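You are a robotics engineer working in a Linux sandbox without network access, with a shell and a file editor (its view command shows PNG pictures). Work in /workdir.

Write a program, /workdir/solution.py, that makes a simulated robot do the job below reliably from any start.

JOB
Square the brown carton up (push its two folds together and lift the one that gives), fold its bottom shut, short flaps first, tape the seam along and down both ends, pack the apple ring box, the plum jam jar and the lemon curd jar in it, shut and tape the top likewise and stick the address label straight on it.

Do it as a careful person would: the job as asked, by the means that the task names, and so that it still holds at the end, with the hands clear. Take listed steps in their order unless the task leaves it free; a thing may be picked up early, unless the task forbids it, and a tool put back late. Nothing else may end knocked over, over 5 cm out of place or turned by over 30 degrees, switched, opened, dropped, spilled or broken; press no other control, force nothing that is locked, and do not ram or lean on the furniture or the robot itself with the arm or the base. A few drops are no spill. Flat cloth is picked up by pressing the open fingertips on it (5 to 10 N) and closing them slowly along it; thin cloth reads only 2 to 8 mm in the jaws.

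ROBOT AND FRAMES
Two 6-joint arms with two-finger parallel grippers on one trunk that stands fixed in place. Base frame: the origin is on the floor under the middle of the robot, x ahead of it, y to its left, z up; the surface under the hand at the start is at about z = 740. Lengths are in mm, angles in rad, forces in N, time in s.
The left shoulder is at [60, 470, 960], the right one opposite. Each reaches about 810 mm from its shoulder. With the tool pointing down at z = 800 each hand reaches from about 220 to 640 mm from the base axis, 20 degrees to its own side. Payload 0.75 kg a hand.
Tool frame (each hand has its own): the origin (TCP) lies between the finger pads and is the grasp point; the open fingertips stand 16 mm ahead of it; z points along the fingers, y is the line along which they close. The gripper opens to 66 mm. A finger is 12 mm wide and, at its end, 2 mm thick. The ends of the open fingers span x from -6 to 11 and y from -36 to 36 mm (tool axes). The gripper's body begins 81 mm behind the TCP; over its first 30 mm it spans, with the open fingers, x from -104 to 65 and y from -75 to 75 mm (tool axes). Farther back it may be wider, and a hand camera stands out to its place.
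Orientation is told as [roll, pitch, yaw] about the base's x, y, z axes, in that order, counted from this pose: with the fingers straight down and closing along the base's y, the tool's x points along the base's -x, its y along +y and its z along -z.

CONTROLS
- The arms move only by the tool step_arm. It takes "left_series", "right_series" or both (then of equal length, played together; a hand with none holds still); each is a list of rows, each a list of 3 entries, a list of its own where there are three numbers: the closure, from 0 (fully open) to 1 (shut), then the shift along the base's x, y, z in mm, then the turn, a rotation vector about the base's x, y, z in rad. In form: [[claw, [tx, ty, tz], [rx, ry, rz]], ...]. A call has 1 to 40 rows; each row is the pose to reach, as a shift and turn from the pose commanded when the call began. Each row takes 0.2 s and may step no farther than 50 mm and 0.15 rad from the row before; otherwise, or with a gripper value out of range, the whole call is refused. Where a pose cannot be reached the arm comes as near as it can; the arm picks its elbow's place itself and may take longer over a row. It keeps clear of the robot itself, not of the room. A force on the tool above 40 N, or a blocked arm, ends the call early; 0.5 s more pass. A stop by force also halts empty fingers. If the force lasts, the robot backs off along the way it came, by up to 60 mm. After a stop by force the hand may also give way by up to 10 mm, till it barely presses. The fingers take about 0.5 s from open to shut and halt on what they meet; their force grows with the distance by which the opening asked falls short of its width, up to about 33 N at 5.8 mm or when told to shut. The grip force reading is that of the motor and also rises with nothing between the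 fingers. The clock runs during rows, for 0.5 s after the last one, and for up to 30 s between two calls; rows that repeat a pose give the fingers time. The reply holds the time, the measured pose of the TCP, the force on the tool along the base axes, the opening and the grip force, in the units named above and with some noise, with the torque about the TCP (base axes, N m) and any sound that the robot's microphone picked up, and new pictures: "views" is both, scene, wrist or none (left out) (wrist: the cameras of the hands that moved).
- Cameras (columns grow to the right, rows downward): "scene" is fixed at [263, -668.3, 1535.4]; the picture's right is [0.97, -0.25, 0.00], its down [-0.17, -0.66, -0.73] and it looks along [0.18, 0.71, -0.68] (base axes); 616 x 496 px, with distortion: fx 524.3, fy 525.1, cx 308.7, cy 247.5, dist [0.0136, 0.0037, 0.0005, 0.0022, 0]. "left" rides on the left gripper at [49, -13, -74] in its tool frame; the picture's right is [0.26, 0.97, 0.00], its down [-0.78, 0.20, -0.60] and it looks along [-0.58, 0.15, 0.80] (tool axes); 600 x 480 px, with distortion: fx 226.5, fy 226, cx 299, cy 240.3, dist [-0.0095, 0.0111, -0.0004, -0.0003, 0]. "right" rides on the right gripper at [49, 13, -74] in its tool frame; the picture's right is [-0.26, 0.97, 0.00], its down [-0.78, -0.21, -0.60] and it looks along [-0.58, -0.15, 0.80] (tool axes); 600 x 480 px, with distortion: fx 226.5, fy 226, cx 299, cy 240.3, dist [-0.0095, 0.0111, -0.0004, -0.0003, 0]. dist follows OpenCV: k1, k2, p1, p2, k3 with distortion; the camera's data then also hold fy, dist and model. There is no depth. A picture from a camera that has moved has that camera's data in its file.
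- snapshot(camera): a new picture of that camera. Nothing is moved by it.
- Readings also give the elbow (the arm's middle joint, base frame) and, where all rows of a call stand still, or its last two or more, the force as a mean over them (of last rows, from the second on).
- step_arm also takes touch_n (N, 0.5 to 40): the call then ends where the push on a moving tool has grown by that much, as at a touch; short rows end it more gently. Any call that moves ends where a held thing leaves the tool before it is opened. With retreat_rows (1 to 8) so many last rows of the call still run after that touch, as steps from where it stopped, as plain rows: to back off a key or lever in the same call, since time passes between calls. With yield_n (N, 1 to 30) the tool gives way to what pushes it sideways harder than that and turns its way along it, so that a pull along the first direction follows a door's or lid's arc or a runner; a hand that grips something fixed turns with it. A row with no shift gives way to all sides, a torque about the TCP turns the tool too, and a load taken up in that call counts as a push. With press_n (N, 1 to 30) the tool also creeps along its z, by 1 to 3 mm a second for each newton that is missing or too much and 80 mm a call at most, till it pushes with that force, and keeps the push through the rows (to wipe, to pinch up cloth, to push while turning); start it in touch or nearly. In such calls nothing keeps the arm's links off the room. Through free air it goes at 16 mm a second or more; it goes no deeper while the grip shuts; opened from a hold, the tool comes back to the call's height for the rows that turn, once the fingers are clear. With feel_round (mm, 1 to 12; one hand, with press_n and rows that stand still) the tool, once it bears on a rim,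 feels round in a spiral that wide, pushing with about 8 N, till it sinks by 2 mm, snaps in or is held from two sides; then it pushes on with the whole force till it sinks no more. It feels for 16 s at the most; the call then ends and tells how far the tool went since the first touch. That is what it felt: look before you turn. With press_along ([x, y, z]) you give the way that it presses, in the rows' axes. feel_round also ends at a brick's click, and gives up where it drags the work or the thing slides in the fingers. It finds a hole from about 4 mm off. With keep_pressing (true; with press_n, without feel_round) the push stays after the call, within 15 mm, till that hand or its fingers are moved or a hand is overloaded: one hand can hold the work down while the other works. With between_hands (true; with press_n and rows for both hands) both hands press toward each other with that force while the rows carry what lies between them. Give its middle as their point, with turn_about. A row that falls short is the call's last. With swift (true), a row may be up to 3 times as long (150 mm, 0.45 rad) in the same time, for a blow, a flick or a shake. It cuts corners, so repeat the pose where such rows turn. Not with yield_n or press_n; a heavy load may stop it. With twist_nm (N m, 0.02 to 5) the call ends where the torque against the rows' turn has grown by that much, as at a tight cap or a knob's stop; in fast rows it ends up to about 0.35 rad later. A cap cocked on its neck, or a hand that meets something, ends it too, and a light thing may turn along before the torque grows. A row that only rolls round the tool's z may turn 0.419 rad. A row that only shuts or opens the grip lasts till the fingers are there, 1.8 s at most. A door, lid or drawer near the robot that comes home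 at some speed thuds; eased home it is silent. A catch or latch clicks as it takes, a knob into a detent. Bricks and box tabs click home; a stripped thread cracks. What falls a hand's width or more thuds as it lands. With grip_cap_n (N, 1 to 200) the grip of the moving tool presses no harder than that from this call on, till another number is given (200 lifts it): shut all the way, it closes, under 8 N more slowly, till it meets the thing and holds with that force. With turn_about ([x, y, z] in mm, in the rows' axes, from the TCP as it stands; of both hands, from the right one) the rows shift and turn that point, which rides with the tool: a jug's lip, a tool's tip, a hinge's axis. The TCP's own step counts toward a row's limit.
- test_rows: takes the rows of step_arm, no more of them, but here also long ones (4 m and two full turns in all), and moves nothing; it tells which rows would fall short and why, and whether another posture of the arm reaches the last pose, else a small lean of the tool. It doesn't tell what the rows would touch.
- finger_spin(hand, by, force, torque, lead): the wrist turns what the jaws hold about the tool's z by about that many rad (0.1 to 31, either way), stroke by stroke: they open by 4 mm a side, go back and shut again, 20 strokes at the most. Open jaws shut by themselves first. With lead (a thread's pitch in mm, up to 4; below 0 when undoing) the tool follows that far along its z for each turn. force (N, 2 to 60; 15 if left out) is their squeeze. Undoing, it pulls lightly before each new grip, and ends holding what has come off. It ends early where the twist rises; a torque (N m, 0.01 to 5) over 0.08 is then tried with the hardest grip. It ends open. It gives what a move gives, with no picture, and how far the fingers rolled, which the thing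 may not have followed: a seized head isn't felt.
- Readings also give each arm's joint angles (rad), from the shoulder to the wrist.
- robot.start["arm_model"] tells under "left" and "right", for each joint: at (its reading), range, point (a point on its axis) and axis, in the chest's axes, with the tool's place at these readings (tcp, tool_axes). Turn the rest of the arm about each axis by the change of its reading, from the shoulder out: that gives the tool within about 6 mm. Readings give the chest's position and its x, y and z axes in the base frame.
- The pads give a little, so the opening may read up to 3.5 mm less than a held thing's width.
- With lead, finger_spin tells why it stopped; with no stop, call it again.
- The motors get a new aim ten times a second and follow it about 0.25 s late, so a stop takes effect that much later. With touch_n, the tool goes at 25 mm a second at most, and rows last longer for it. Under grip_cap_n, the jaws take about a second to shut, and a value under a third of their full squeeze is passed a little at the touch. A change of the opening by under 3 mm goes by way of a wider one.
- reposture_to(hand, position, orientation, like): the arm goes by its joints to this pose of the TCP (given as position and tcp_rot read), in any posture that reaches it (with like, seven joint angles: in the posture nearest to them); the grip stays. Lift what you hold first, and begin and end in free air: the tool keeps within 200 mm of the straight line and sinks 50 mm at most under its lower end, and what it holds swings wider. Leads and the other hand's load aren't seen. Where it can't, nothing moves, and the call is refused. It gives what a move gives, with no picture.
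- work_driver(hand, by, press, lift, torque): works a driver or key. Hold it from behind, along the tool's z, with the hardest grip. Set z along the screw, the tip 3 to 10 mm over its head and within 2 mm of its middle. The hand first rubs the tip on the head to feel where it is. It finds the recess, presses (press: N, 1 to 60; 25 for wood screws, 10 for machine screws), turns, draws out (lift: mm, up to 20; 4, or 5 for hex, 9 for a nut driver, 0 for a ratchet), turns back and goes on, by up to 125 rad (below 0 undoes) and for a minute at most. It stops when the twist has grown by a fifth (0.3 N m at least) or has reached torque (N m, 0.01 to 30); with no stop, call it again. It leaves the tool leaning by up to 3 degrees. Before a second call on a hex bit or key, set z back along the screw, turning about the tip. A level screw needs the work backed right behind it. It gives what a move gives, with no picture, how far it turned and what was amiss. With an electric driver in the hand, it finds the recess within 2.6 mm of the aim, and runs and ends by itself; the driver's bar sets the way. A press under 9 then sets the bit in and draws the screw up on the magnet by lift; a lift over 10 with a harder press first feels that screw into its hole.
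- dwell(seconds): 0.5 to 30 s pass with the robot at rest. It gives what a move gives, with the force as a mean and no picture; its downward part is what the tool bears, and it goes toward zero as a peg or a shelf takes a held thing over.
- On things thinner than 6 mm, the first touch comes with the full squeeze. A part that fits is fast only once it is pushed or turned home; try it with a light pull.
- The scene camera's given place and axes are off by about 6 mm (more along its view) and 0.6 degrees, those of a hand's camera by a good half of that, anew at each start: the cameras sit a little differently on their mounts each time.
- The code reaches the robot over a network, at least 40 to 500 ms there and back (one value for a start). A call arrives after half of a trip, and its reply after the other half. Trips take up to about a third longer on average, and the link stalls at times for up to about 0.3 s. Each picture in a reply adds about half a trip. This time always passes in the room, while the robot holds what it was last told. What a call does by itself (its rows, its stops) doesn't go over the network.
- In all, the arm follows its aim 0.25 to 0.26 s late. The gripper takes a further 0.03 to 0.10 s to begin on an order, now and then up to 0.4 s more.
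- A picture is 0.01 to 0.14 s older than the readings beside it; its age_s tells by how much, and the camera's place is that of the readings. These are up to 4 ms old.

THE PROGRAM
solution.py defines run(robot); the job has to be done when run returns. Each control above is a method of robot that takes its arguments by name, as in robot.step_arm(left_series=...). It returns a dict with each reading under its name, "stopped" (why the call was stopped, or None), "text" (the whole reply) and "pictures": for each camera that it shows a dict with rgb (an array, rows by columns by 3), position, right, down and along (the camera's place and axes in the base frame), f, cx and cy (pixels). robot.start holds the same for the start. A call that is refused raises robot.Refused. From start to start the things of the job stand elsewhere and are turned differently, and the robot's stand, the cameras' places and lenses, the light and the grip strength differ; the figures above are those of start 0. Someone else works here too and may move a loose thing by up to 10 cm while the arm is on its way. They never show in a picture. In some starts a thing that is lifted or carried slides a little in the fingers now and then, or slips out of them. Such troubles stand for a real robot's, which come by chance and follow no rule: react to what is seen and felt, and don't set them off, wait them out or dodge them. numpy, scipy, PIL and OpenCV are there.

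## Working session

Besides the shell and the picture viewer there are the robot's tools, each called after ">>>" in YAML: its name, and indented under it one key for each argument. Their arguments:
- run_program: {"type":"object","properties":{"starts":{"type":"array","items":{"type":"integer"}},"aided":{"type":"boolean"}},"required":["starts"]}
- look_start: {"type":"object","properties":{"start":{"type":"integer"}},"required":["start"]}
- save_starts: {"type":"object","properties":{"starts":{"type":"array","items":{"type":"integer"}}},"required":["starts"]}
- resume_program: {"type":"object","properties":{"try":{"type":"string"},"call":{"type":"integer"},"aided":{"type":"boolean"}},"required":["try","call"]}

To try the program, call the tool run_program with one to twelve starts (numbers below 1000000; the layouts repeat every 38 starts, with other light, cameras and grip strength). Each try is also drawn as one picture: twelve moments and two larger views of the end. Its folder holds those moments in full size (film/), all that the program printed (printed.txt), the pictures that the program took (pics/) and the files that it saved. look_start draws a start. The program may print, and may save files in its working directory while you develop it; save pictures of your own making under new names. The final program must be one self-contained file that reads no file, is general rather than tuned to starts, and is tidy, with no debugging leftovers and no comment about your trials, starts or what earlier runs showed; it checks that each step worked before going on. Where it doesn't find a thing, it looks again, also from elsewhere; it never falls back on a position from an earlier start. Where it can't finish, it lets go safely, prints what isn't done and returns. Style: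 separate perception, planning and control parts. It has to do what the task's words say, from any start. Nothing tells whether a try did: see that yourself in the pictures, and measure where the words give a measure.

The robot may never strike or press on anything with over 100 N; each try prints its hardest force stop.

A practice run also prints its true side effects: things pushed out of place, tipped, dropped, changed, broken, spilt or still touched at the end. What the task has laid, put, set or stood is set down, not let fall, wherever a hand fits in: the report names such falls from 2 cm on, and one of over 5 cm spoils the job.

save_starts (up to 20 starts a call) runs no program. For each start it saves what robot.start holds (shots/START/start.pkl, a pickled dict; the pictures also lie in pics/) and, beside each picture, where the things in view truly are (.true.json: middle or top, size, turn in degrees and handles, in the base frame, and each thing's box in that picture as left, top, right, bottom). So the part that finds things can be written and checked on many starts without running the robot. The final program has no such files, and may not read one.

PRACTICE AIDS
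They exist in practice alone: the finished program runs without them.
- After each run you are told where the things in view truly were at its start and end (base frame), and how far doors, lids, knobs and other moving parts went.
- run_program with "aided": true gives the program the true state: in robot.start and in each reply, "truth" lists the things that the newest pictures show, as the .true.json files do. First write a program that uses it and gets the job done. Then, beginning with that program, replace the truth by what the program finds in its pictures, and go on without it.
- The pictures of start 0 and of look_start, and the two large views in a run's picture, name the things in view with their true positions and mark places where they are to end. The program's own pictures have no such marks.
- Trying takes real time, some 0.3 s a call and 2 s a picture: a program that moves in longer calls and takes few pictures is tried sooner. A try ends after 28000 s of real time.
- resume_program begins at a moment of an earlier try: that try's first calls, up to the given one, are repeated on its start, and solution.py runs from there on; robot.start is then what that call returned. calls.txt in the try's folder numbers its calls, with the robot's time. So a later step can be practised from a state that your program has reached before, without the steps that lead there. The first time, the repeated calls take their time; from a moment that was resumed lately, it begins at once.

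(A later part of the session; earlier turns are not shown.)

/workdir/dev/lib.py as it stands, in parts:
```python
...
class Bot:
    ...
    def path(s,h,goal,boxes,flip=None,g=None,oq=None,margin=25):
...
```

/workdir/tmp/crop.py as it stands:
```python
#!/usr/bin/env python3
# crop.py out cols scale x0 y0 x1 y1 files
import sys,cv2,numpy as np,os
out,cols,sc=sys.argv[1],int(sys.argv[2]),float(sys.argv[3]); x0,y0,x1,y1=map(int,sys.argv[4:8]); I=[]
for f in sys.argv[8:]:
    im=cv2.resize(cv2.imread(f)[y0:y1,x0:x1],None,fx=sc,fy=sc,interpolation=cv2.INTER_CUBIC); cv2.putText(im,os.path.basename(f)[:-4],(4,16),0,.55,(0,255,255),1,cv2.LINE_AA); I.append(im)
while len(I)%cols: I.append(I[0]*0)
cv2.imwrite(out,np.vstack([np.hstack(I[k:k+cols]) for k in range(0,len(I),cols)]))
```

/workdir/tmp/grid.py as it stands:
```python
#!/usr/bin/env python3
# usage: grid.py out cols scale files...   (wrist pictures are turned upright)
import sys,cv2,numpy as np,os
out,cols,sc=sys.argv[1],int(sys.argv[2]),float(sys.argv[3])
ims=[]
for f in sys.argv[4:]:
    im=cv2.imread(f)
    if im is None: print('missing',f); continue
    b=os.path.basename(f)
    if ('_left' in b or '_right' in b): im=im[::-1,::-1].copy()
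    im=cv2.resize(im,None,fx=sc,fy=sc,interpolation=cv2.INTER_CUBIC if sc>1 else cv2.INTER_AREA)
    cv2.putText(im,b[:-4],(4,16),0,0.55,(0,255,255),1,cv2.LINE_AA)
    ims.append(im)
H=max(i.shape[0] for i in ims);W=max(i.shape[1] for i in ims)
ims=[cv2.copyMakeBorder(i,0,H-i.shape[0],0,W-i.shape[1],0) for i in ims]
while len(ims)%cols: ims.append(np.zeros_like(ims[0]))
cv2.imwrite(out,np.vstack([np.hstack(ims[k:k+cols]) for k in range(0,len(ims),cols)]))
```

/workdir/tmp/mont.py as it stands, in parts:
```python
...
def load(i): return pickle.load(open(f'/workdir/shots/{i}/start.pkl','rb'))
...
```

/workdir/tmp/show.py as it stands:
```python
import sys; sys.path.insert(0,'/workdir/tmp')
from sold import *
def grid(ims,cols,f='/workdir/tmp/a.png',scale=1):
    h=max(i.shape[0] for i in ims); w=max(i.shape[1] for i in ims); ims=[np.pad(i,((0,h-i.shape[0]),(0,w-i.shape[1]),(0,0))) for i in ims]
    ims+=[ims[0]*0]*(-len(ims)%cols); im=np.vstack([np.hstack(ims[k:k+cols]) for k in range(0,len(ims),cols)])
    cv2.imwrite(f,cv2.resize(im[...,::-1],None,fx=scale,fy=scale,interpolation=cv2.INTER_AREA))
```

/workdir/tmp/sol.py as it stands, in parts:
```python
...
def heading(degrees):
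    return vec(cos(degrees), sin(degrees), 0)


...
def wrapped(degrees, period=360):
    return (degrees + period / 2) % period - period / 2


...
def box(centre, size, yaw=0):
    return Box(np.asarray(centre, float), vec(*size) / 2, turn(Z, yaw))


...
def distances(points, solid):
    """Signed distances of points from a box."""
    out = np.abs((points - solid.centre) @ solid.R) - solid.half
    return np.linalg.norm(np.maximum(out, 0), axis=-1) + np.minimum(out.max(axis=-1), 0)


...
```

```bash
cd /workdir; ls data/gun data/lab | head -40; ls runs/050_start0/pics runs/051_start0/pics | tr '\n' ' '; sed -n 1,400p runs/050_start0/log.txt | grep -n -A45 "stage 16" | cut -c1-200
```

```text
data/gun:
000_right.json
000_right.png
001_right.json
001_right.png
002_right.json
002_right.png
004_right.json
004_right.png

data/lab:
376_left.json
376_left.png
376_scene.json
376_scene.png
378_scene.json
378_scene.png
380_scene.json
380_scene.png
383_scene.json
383_scene.png
385_scene.json
385_scene.png
386_scene.json
386_scene.png
387_scene.json
387_scene.png
388_scene.json
388_scene.png
391_scene.json
391_scene.png
393_scene.json
393_scene.png
395_scene.json
395_scene.png
396_scene.json
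396_scene.png
397_scene.json
397_scene.png
399_scene.json
runs/050_start0/pics: 190_right.json 190_right.png 193_right.json 193_right.png 197_scene.json 197_scene.png 199_scene.json 199_scene.png 201_right.json 201_right.png 202_right.json 202_right.png 202_scene.json 202_scene.png 203_right.json 203_right.png 203_scene.json 203_scene.png 207_left.json 207_left.png 210_left.json 210_left.png 214_left.json 214_left.png 214_scene.json 214_scene.png 220_right.json 220_right.png 223_right.json 223_right.png 227_scene.json 227_scene.png 229_scene.json 229_scene.png 231_right.json 231_right.png 232_right.json 232_right.png 232_scene.json 232_scene.png 233_right.json 233_right.png 233_scene.json 233_scene.png 238_left.json 238_left.png 241_left.json 241_left.png 245_left.json 245_left.png 245_scene.json 245_scene.png 251_right.json 251_right.png 254_right.json 254_right.png 259_scene.json 259_scene.png 261_scene.json 261_scene.png 263_right.json 263_right.png 264_right.json 264_right.png 264_scene.json 264_scene.png 265_right.json 265_right.png 265_scene.json 265_scene.png 278_scene.json 278_scene.png 287_scene.json 287_scene.png 297_scene.json 297_scene.png 304_scene.json 304_scene.png 309_right.json 309_right.png 317_right.json 317_right.png 317_scene.json 317_scene.png 320_right.json 320_right.png 320_scene.json 320_scene.png 325_right.json 325_right.png 325_scene.json 325_scene.png 328_scene.json 328_scene.png 330_right.json 330_right.png 330_scene.json 330_scene.png 331_right.json 331_right.png 331_scene.json 331_scene.png 337_right.json 337_right.png 337_scene.json 337_scene.png 342_scene.json 342_scene.png 344_right.json 344_right.png 344_scene.json 344_scene.png  runs/051_start0/pics: 356_right.json 356_right.png 357_right.json 357_right.png 359_right.json 359_right.png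 365_left.json 365_left.png 366_scene.json 366_scene.png 368_left.json 368_left.png 369_left.json 369_left.png 369_scene.json 369_scene.png 370_left.json 370_left.png 370_scene.json 370_scene.png 371_left.json 371_left.png 371_scene.json 371_scene.png 372_left.json 372_left.png 372_scene.json 372_scene.png 373_left.json 373_left.png 373_scene.json 373_scene.png 70:== stage 16 after call 218
71-   route left 3 [ 85.  41.  75. -66.  52.  98.] clr [31.]
72-   route right 3 [ 35.  37.  52.   8.  85. 124.] clr [31.]
73-    0 l e[ 1  1 -4] t[ 1  1 -3] r e[1 0 1] t[1 0 1] C [397, -39, 792] 0 90 bb=90 fb=90 lb=90 lW=88 rb=90 rW=88
74-    s l e[ 1  1 -3] t[ 1  2 -6] r e[1 0 1] t[1 0 2] C [397, -39, 792] 0 90 bb=90 fb=90 lb=90 lt=11 lW=88 rb=90 rt=8 rW=88
75-    s l e[ 2  1 -3] t[ 3  3 -8] r e[-2  1  0] t[0 0 2] C [397, -40, 792] 0 90 bb=90 fb=90 lb=90 lt=25 lW=88 rb=90 rt=18 rW=88
76-    s l e[-1  0 -1] t[ 2  3 -9] r e[-2  1 -1] t[-2  1  1] C [397, -40, 792] 0 90 bb=90 fb=90 lb=90 lt=45 lW=88 rb=90 rt=30 rW=88
77-    s l e[0 0 0] t[ 2  3 -9] r e[ 2 -1 -4] t[-1  0 -2] C [397, -40, 792] 0 90 bb=90 fb=90 lb=90 lt=64 lW=88 rb=90 rt=43 rW=88
78-    s l e[  3   4 -10] t[  5   6 -17] r e[-1  0 -3] t[-1  0 -4] C [398, -41, 792] 1 90 bb=90 fb=90 lb=90 lt=66 lW=88 rb=90 rt=51 rW=88
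79-    s l e[  6   8 -20] t[  9  13 -25] r e[0 1 0] t[-1  1 -4] C [399, -42, 792] 1 90 bb=90 fb=90 lb=90 lt=66 lW=88 rb=90 rt=59 rW=88
80-    s r e[-3  0 -1] t[-4  1 -5] C [399, -42, 792] 1 90 bb=90 fb=90 lb=90 lt=66 lW=88 rb=90 rt=73 rW=88
81-    s r e[-10  -1 -11] t[-11   0 -14] C [399, -42, 792] 1 90 bb=90 fb=90 lb=90 lt=66 lW=88 rb=90 rt=76 rW=88
82-    s r e[-11   4   1] t[-20   3 -13] C [399, -48, 792] -2 90 bb=90 fb=90 ft=3 lb~90 lt=82 lW=88 rb=90 rt=96 rW=88
83-#231  L [ 341. -123.  866.] [-6.  2. 25.] R [ 414. -134.  832.] [11.  4.  8.] th 88.0 [399.0, -48.0, 792.0] -2.0 90
84-    held C [395, -51, 792] -3 90 bb=90 fb=90 lb~90 lt=86 lW=88 rb=90 rt=101 rW=88
85-#232  L [ 322. -105.  861.] [ 2. -7. -2.] R [ 409. -136.  827.] [ 7.  0. 14.] th 88.0 [395.0, -51.0, 792.0] -3.0 90
86-== stage 17 after call 232
87-   route left 3 [43. 28. 92. 59. 40.  2.] clr [31.]
88-    l l e[6 2 3] t[5 2 2] C [381, -57, 792] -1 90 bb=90 fb=90 lb=90 lt=85 lW~88 rb=90 rt=101 rW=88
89-    l l e[ 2 -1  1] t[6 1 3] C [381, -57, 792] -1 90 bb=90 fb=90 ft=11 lb=90 lt=86 lW~88 rb=90 rt=101 rW=88
90-    l l e[ 0 -1 -1] t[6 0 2] C [384, -60, 792] -1 90 bb=90 fb=90 ft=30 lb=90 lt=86 lW~88 rb=90 rt=101 rW=89
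91-    l l e[-3 -1 -4] t[ 4 -1 -1] C [387, -66, 792] -1 90 bb=90 fb=90 ft=44 lb=90 lt=88 lW~88 rb=90 rt=101 rW=89
92-    l l e[ -9  -2 -15] t[ -4  -2 -13] C [391, -76, 792] 0 90 bb=90 fb=90 ft=44 lb=90 lt=88 lW~88 rb=90 rt=101 rW=89
93-#240  L [398. -95. 860.] [-10.  21.  18.] R [ 408. -158.  826.] [ 5. -4.  9.] th 88.0 [391.0, -76.0, 792.0] 0.0 90
94-    right off C [388, -82, 792] -1 90 bb=90 fb=90 ft=90 lb=90 lt=90 lW=89 rb=90 rt=90 rW=89
95-#242 press L [389. -95. 817.] [ 4. -4.  5.] R [ 392. -169.  919.] [ 0.  1. -2.] th 88.9 [388.0, -82.0, 792.0] -1.0 90
96-   route right 3 [  12.    7.  117.   42.   57. -102.] clr [55.]
97-    r r e[2 0 2] t[1 0 2] C [388, -82, 792] -1 90 bb~90 bt=6 fb=90 ft=90 lb=90 lt=90 lW=89 rb=90 rt=90 rW=89
98-    r r e[-1  5  2] t[0 4 3] C [388, -82, 792] -1 90 bb~90 bt=19 fb=90 ft=90 lb=90 lt=90 lW=89 rb=90 rt=90 rW=89
99-    r r e[-3  2  0] t[-2  6  3] C [388, -81, 792] -1 90 bb~90 bt=35 fb=90 ft=90 lb=90 lt=90 lW=89 rb=90 rt=90 rW=89
100-    r r e[-2 -1 -2] t[-4  5  2] C [388, -81, 792] -1 90 bb~90 bt=49 fb=90 ft=90 lb=90 lt=90 lW=89 rb=90 rt=90 rW=89
101-    r r e[-2 -2 -3] t[-5  4 -1] C [388, -81, 792] -1 90 bb~90 bt=63 fb=90 ft=90 lb=90 lt=90 lW=89 rb=90 rt=90 rW=89
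102-    b r e[-1  0  0] t[-5  4 -1] C [388, -81, 792] -1 90 bb=90 bt=79 fb=90 ft=90 lb=90 lt=90 lW~89 rb=90 rt=90 rW=89
103-    b r e[ 0  1 -1] t[-5  5 -1] C [388, -81, 792] -1 90 bb=90 bt=90 fb=90 ft=90 lb=90 lt=90 lW=89 rb=90 rt=90 rW=89
104-#250  L [389. -93. 817.] [ 2. -2.  5.] R [ 394. -169.  847.] [ 2. -3. 10.] th 88.8 [388.0, -81.0, 792.0] -1.0 90
105-== stage 18 after call 250
106-    left off C [388, -81, 792] -1 90 bb=90 bt=90 fb=90 ft=53 lb=90 lt=90 lW=89 rb=90 rt=90 rW=89
107-    turned C [388, -81, 792] -1 90 bb=90 bt=90 fb=90 ft=53 lb=90 lt=90 lW=89 rb=90 rt=90 rW=89
108-    h l e[-1 -2  2] t[-1 -1  1] C [388, -81, 792] -1 90 bb=90 bt=90 fb=90 ft=53 lb=90 lt=90 lW=89 rb=90 rt=90 rW=89
109-    h l e[ 0  0 -1] t[-1 -2  1] C [388, -81, 792] -1 90 bb=90 bt=90 fb=90 ft=60 lb=90 lt=90 lW=89 rb=90 rt=90 rW=89
110-    h l e[-1  2 -5] t[-2  0 -3] C [388, -81, 792] -1 90 bb=90 bt=90 fb=90 ft=81 lb=90 lt=90 lW=89 rb=90 rt=90 rW=89
111-#256 press L [ 337. -166.  848.] [ 0. -1. 21.] R [ 394. -169.  847.] [ 2. -2.  9.] th 88.8 [388.0, -81.0, 792.0] -1.0 90
112-    right off C [388, -81, 792] -1 90 bb=90 bt=90 fb=90 ft=90 lb=90 lt=90 lW=89 rb=90 rt=90 rW=89
113-== stage 19 after call 257
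114-   route right 1 [-17.  14. 137. 111.  27.  39.] clr [21.]
115-#263 grip L [ 336. -166.  848.] [ 1. -1. 20.] R [ 464. -502.  752.] [-3. -0.  2.] th 88.8 [388.0, -81.0, 792.0] -1.0 90
```

```bash
cd /workdir; mkdir -p data/r50; cp runs/050_start0/pics/* runs/051_start0/pics/* runs/050_start0/hist.pkl data/r50/; P=data/r50; python3 tmp/crop.py tmp/b.png 3 2 130 80 480 420 $P/278_scene.png $P/287_scene.png $P/297_scene.png $P/304_scene.png $P/320_scene.png $P/344_scene.png; python3 tmp/grid.py tmp/c.png 3 .9 $P/309_right.png $P/317_right.png $P/320_right.png $P/330_right.png $P/223_right.png $P/227_scene.png; grep -h -A14 "stage 3 " runs/03[6-8]*/log.txt runs/04[0-4]*/log.txt | cut -c1-170 | tail -16
```

```text
== stage 3 after call 29
   route left 3 [ 85.  34.  71. -59.  57.  87.] clr [31.]
   route right 3 [ 35.  46.  21.   9. 107. 128.] clr [31.]
    0 l e[-1  0 -2] t[-1  0 -1] r e[-1  1  5] t[-1  1  4] C [401, -34, 871] -180 90 lW=93 rW=93
    s l e[ 0  0 -2] t[-1  0 -3] r e[1 0 2] t[0 1 5] C [409, -34, 872] -180 90 lb=10 lW=87 rb=10 rW=87
    s l e[ 4  3 -3] t[ 2  2 -5] r e[-4  3 -2] t[-3  4  4] C [411, -37, 874] 180 90 lb=18 lW=86 rb=22 rW=86
    s l e[ 4  3 -4] t[ 6  5 -9] r e[-2  1 -1] t[-5  4  3] C [411, -36, 873] 179 90 lb=31 lW=85 rb=37 rW=85
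    s l e[ 1  2 -4] t[  6   6 -12] r e[ 1 -1 -3] t[-4  3  1] C [415, -35, 871] 178 90 bb=-4 ft=3 lb=44 lW=85 rb=56 rW=85
    s l e[ 0  1 -5] t[  6   7 -16] r e[ 1 -1 -1] t[-3  2  0] C [415, -35, 871] 177 90 bb=-5 ft=3 lb=53 lW=86 rb=71 rW=86
    s l e[  3   3 -14] t[  8  10 -25] r e[-2  1 -5] t[-5  3 -4] C [415, -38, 871] 177 90 bb=-5 lb=56 lW=86 rb=71 rW=86
    s r e[ -5   2 -11] t[ -9   4 -12] C [415, -38, 871] 177 90 bb=-4 bt=2 lb=64 lW=86 rb=72 rW=86
    s r e[ 3  0 15] t[-6  4 -1] C [417, -37, 871] 176 90 lb=98 lW=88 rb=104 rW=88
    s r e[5 0 7] t[-3  4  5] C [417, -37, 871] 176 90 lb=99 lW=88 rb=105 rW=88
#43  L [ 350. -104.  913.] [-1. -1.  6.] R [ 399. -124.  906.] [-4. -4.  0.] th 87.6 [417.0, -37.0, 871.0] 176.0 90
    held C [417, -36, 871] 176 90 lb=99 lW=88 rb=100 rW=88
```

View /workdir/tmp/b.png

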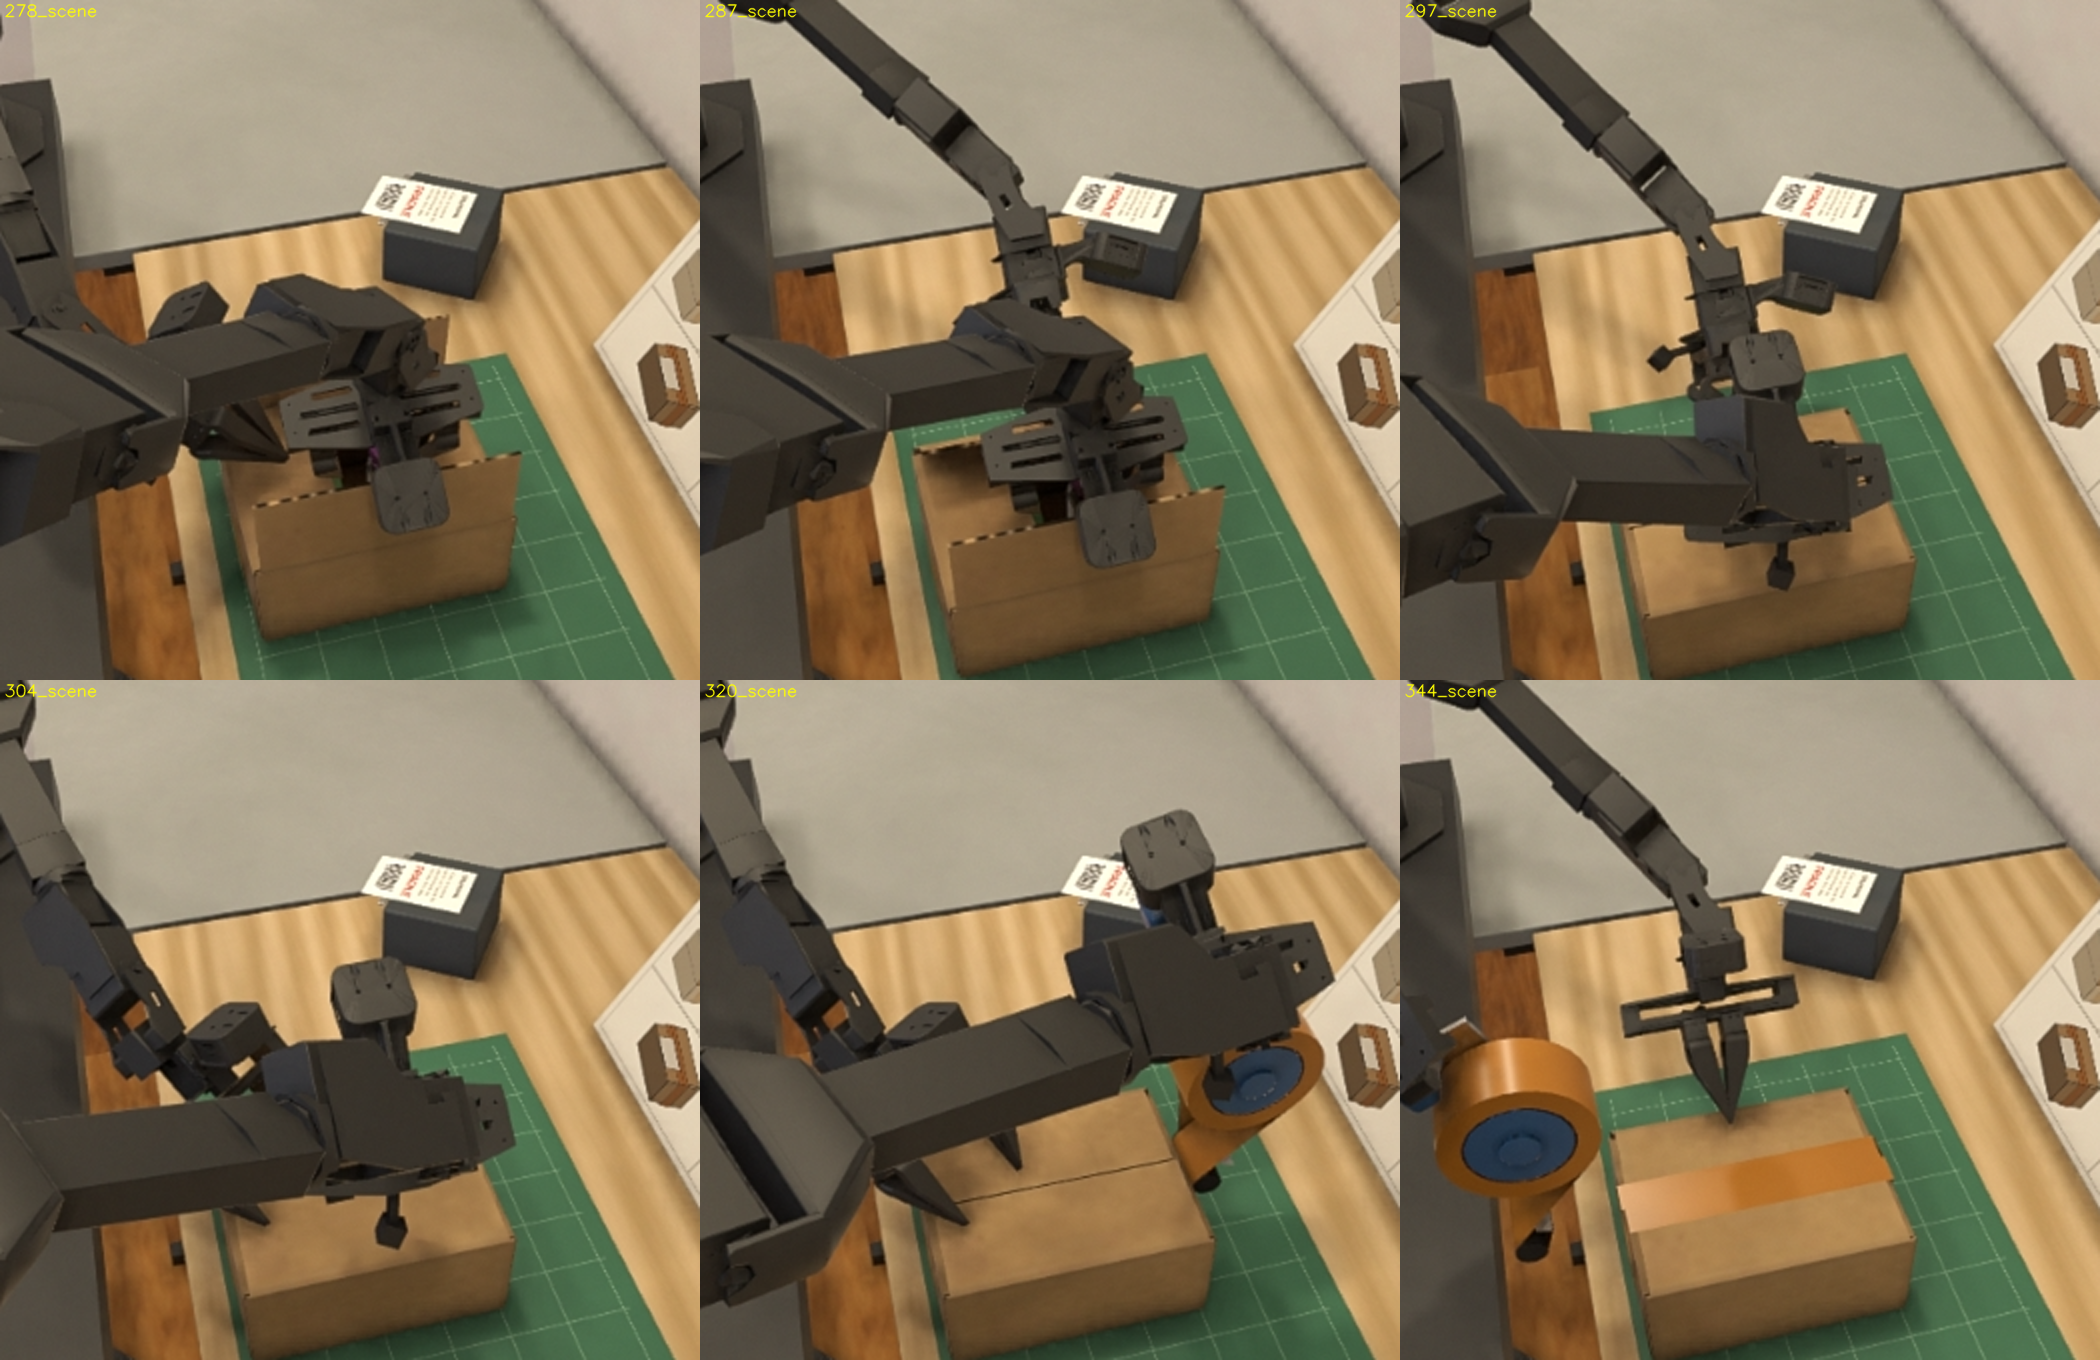

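View /workdir/tmp/c.png

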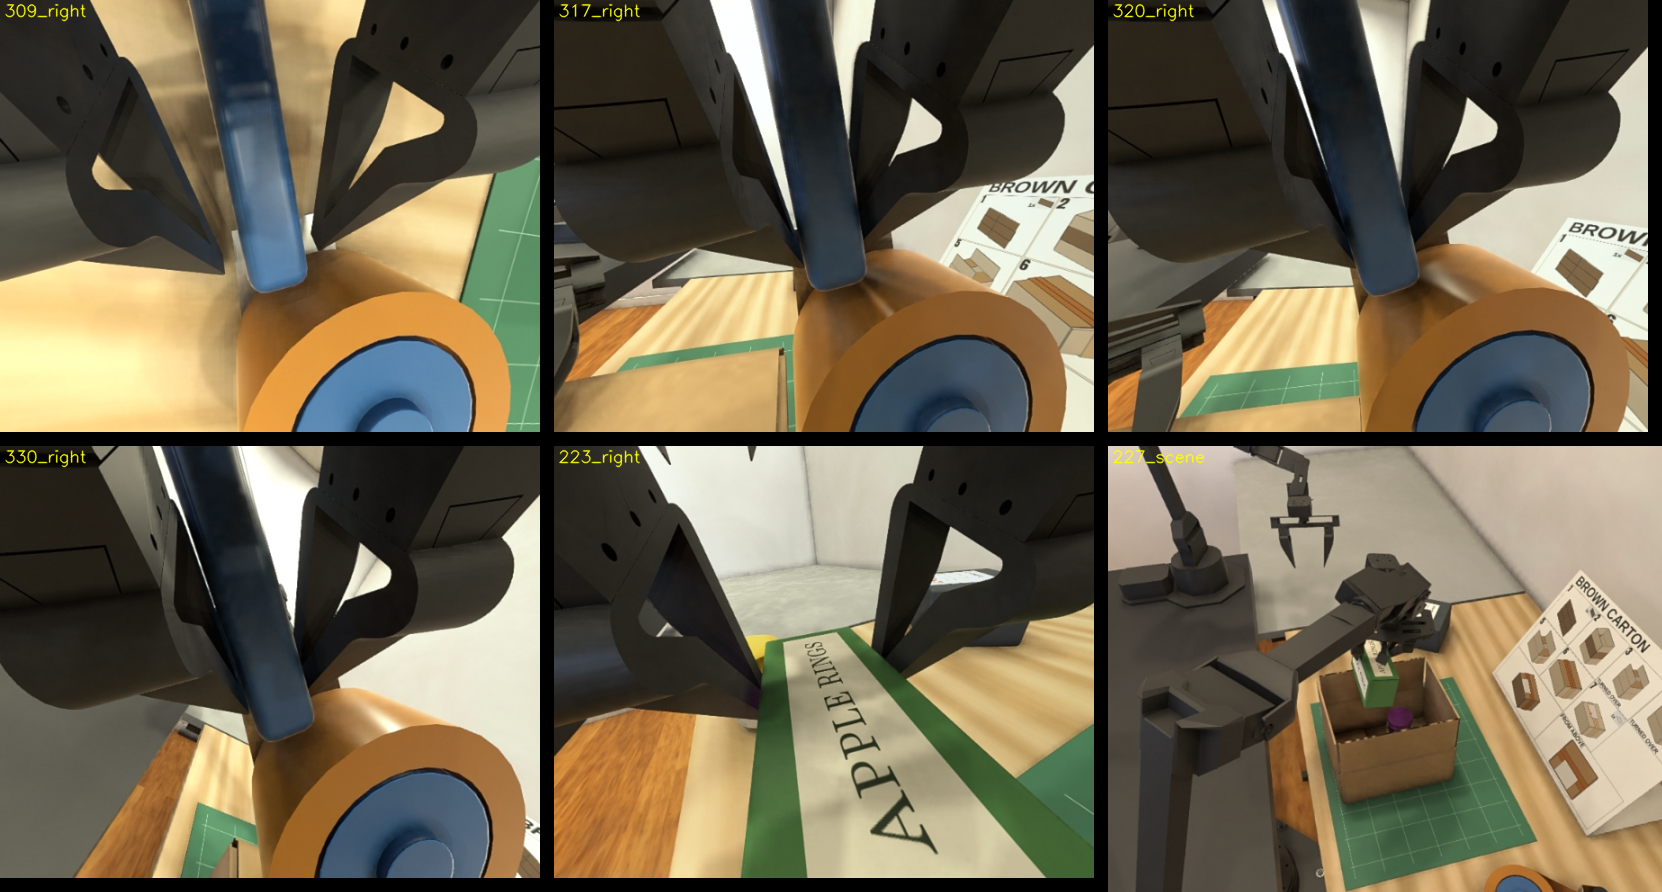

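```bash
cd /workdir; python3 - <<'E'
import sys,json; sys.path.insert(0,'tmp')
from show import *
def pts(lo,hi,k=3): return np.stack(np.meshgrid(*[np.linspace(a,b,int((b-a)/k)+2) for a,b in zip(lo,hi)]),-1).reshape(-1,3)
parts={'rail':pts((-22,-75,-108),(22,75,-78)),'cam':pts((40,-25,-90),(65,-1,-68)),'d405':pts((-104,-22,-140),(-55,22,-100))}
for f,ns in(('data/r50/hist.pkl',range(225,233)),('runs/036_start0/hist.pkl',range(34,44)),('runs/038_start0/hist.pkl',range(34,46))):
  print(f)
  if not os.path.exists(f): continue
  for h in pickle.load(open(f,'rb')):
    T={t['name']:t for t in h.get('truth') or []}
    if h['n'] not in ns or 'brown carton' not in T: continue
    c=T['brown carton']; yaw=wrapped(c['yaw'],180); out=[]
    for hand in HANDS:
      p,R=h['true'][hand]
      for off in(0,163):
        fl=box(np.array(c['centre'])+Z*88-heading(yaw+90)*off,(205,3,80),yaw)
        out.append(' '.join('%d'%distances(p+P@R.T,fl).min() for P in parts.values()))
    print(h['n'],out,[(k[13:-5],t['now']) for k,t in T.items() if 'now' in t and 2<abs(t['now'])<89.5 and 'flap' in k],T.get('brown carton left wall',{}).get('now'),h['left_wrist_force'],h['right_wrist_force'])
E
```

```text
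data/r50/hist.pkl
225 ['18 58 73', '81 121 125', '111 81 182', '73 116 80'] [('left top', 45.3), ('right top', 30.3)] 87.7 [-5.3, 5.6, 4.2] [10.6, 4.9, -2.1]
226 ['4 50 60', '71 116 116', '105 75 178', '69 115 74'] [('left top', 63.9), ('right top', 43.0)] 87.7 [-6.7, 3.9, 3.7] [7.8, 4.0, 1.3]
227 ['2 49 58', '72 117 114', '99 68 174', '61 110 65'] [('left top', 66.1), ('right top', 51.3)] 87.7 [-8.1, 11.6, 17.0] [4.9, 3.0, 2.9]
228 ['1 49 59', '75 118 113', '94 60 171', '54 107 57'] [('left top', 66.1), ('right top', 59.4)] 87.9 [-8.3, 9.2, 25.9] [4.3, 2.7, 3.0]
229 ['1 49 59', '75 118 113', '86 49 166', '43 102 41'] [('left top', 66.1), ('right top', 72.8)] 88.0 [-8.2, 7.0, 26.1] [1.4, -1.9, 10.8]
230 ['1 49 59', '75 118 113', '83 46 164', '39 100 34'] [('left top', 66.4), ('right top', 76.0)] 88.0 [-8.5, 7.1, 26.9] [6.4, 1.2, 18.3]
231 ['1 49 60', '70 115 111', '79 37 161', '34 96 12'] [('left top', 82.5), ('front top', 2.6)] 88.0 [-5.7, 2.2, 25.3] [11.2, 3.5, 7.9]
232 ['18 57 56', '82 131 124', '79 35 159', '35 97 8'] [('left top', 85.8)] 88.0 [2.4, -7.2, -2.3] [6.8, 0.5, 14.3]
runs/036_start0/hist.pkl
43 ['2 65 42', '62 108 95', '74 36 158', '29 95 13'] [] 87.6 [-2.2, -0.8, 5.7] [-4.5, -4.1, 0.5]
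runs/038_start0/hist.pkl
34 ['58 97 104', '117 145 147', '115 86 185', '77 118 85'] [] 92.7 [-1.4, 5.3, 0.2] [8.8, 6.4, 1.7]
35 ['55 95 101', '115 143 145', '115 86 185', '78 120 86'] [('right bottom', 9.9), ('left bottom', 10.5)] 87.1 [-4.3, 6.3, 1.0] [10.7, 6.4, 0.6]
36 ['45 86 92', '107 138 139', '114 85 184', '77 119 84'] [('right bottom', 21.8), ('left bottom', 17.5)] 86.5 [-6.2, 5.9, 2.2] [11.5, 4.6, 1.7]
37 ['31 75 81', '92 126 128', '108 79 180', '72 117 78'] [('right bottom', 37.2), ('left bottom', 30.9)] 85.0 [-3.5, -1.9, 6.4] [12.7, 4.9, 1.1]
38 ['18 68 69', '79 118 118', '103 74 176', '67 114 73'] [('right bottom', 56.3), ('left bottom', 44.5), ('back bottom', -3.6), ('front top', 3.1)] 85.0 [-4.3, -1.1, 7.3] [8.4, 3.8, 2.9]
39 ['6 62 58', '68 112 108', '97 67 173', '59 109 64'] [('right bottom', 71.3), ('left bottom', 53.2), ('back bottom', -4.7), ('front top', 3.0)] 86.2 [-2.8, -0.1, 13.9] [6.1, 3.3, 4.9]
40 ['7 61 57', '71 115 110', '96 65 171', '56 108 61'] [('right bottom', 71.4), ('left bottom', 55.6), ('back bottom', -4.7)] 86.2 [-6.5, 1.2, 20.7] [5.6, 1.6, 6.5]
41 ['6 61 57', '72 115 110', '94 59 171', '44 101 49'] [('right bottom', 71.9), ('left bottom', 64.1), ('back bottom', -3.7), ('back top', 2.1)] 86.5 [-6.8, 0.1, 22.3] [1.1, -3.3, 11.6]
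42 ['2 58 37', '66 114 100', '77 38 160', '28 93 11'] [] 87.6 [-1.6, -1.2, 6.4] [1.7, 0.0, 5.4]
43 ['2 58 36', '66 114 100', '75 36 158', '30 95 10'] [] 87.6 [-1.3, -0.7, 6.2] [-4.3, -4.5, 0.4]
44 ['29 80 69', '86 128 119', '75 36 158', '30 95 10'] [] 87.6 [1.1, -6.6, -0.8] [-0.3, -1.0, 4.8]
45 ['106 148 146', '158 179 179', '75 36 158', '30 95 10'] [] 87.6 [1.5, -2.2, -2.4] [-0.9, -1.0, 4.4]
```

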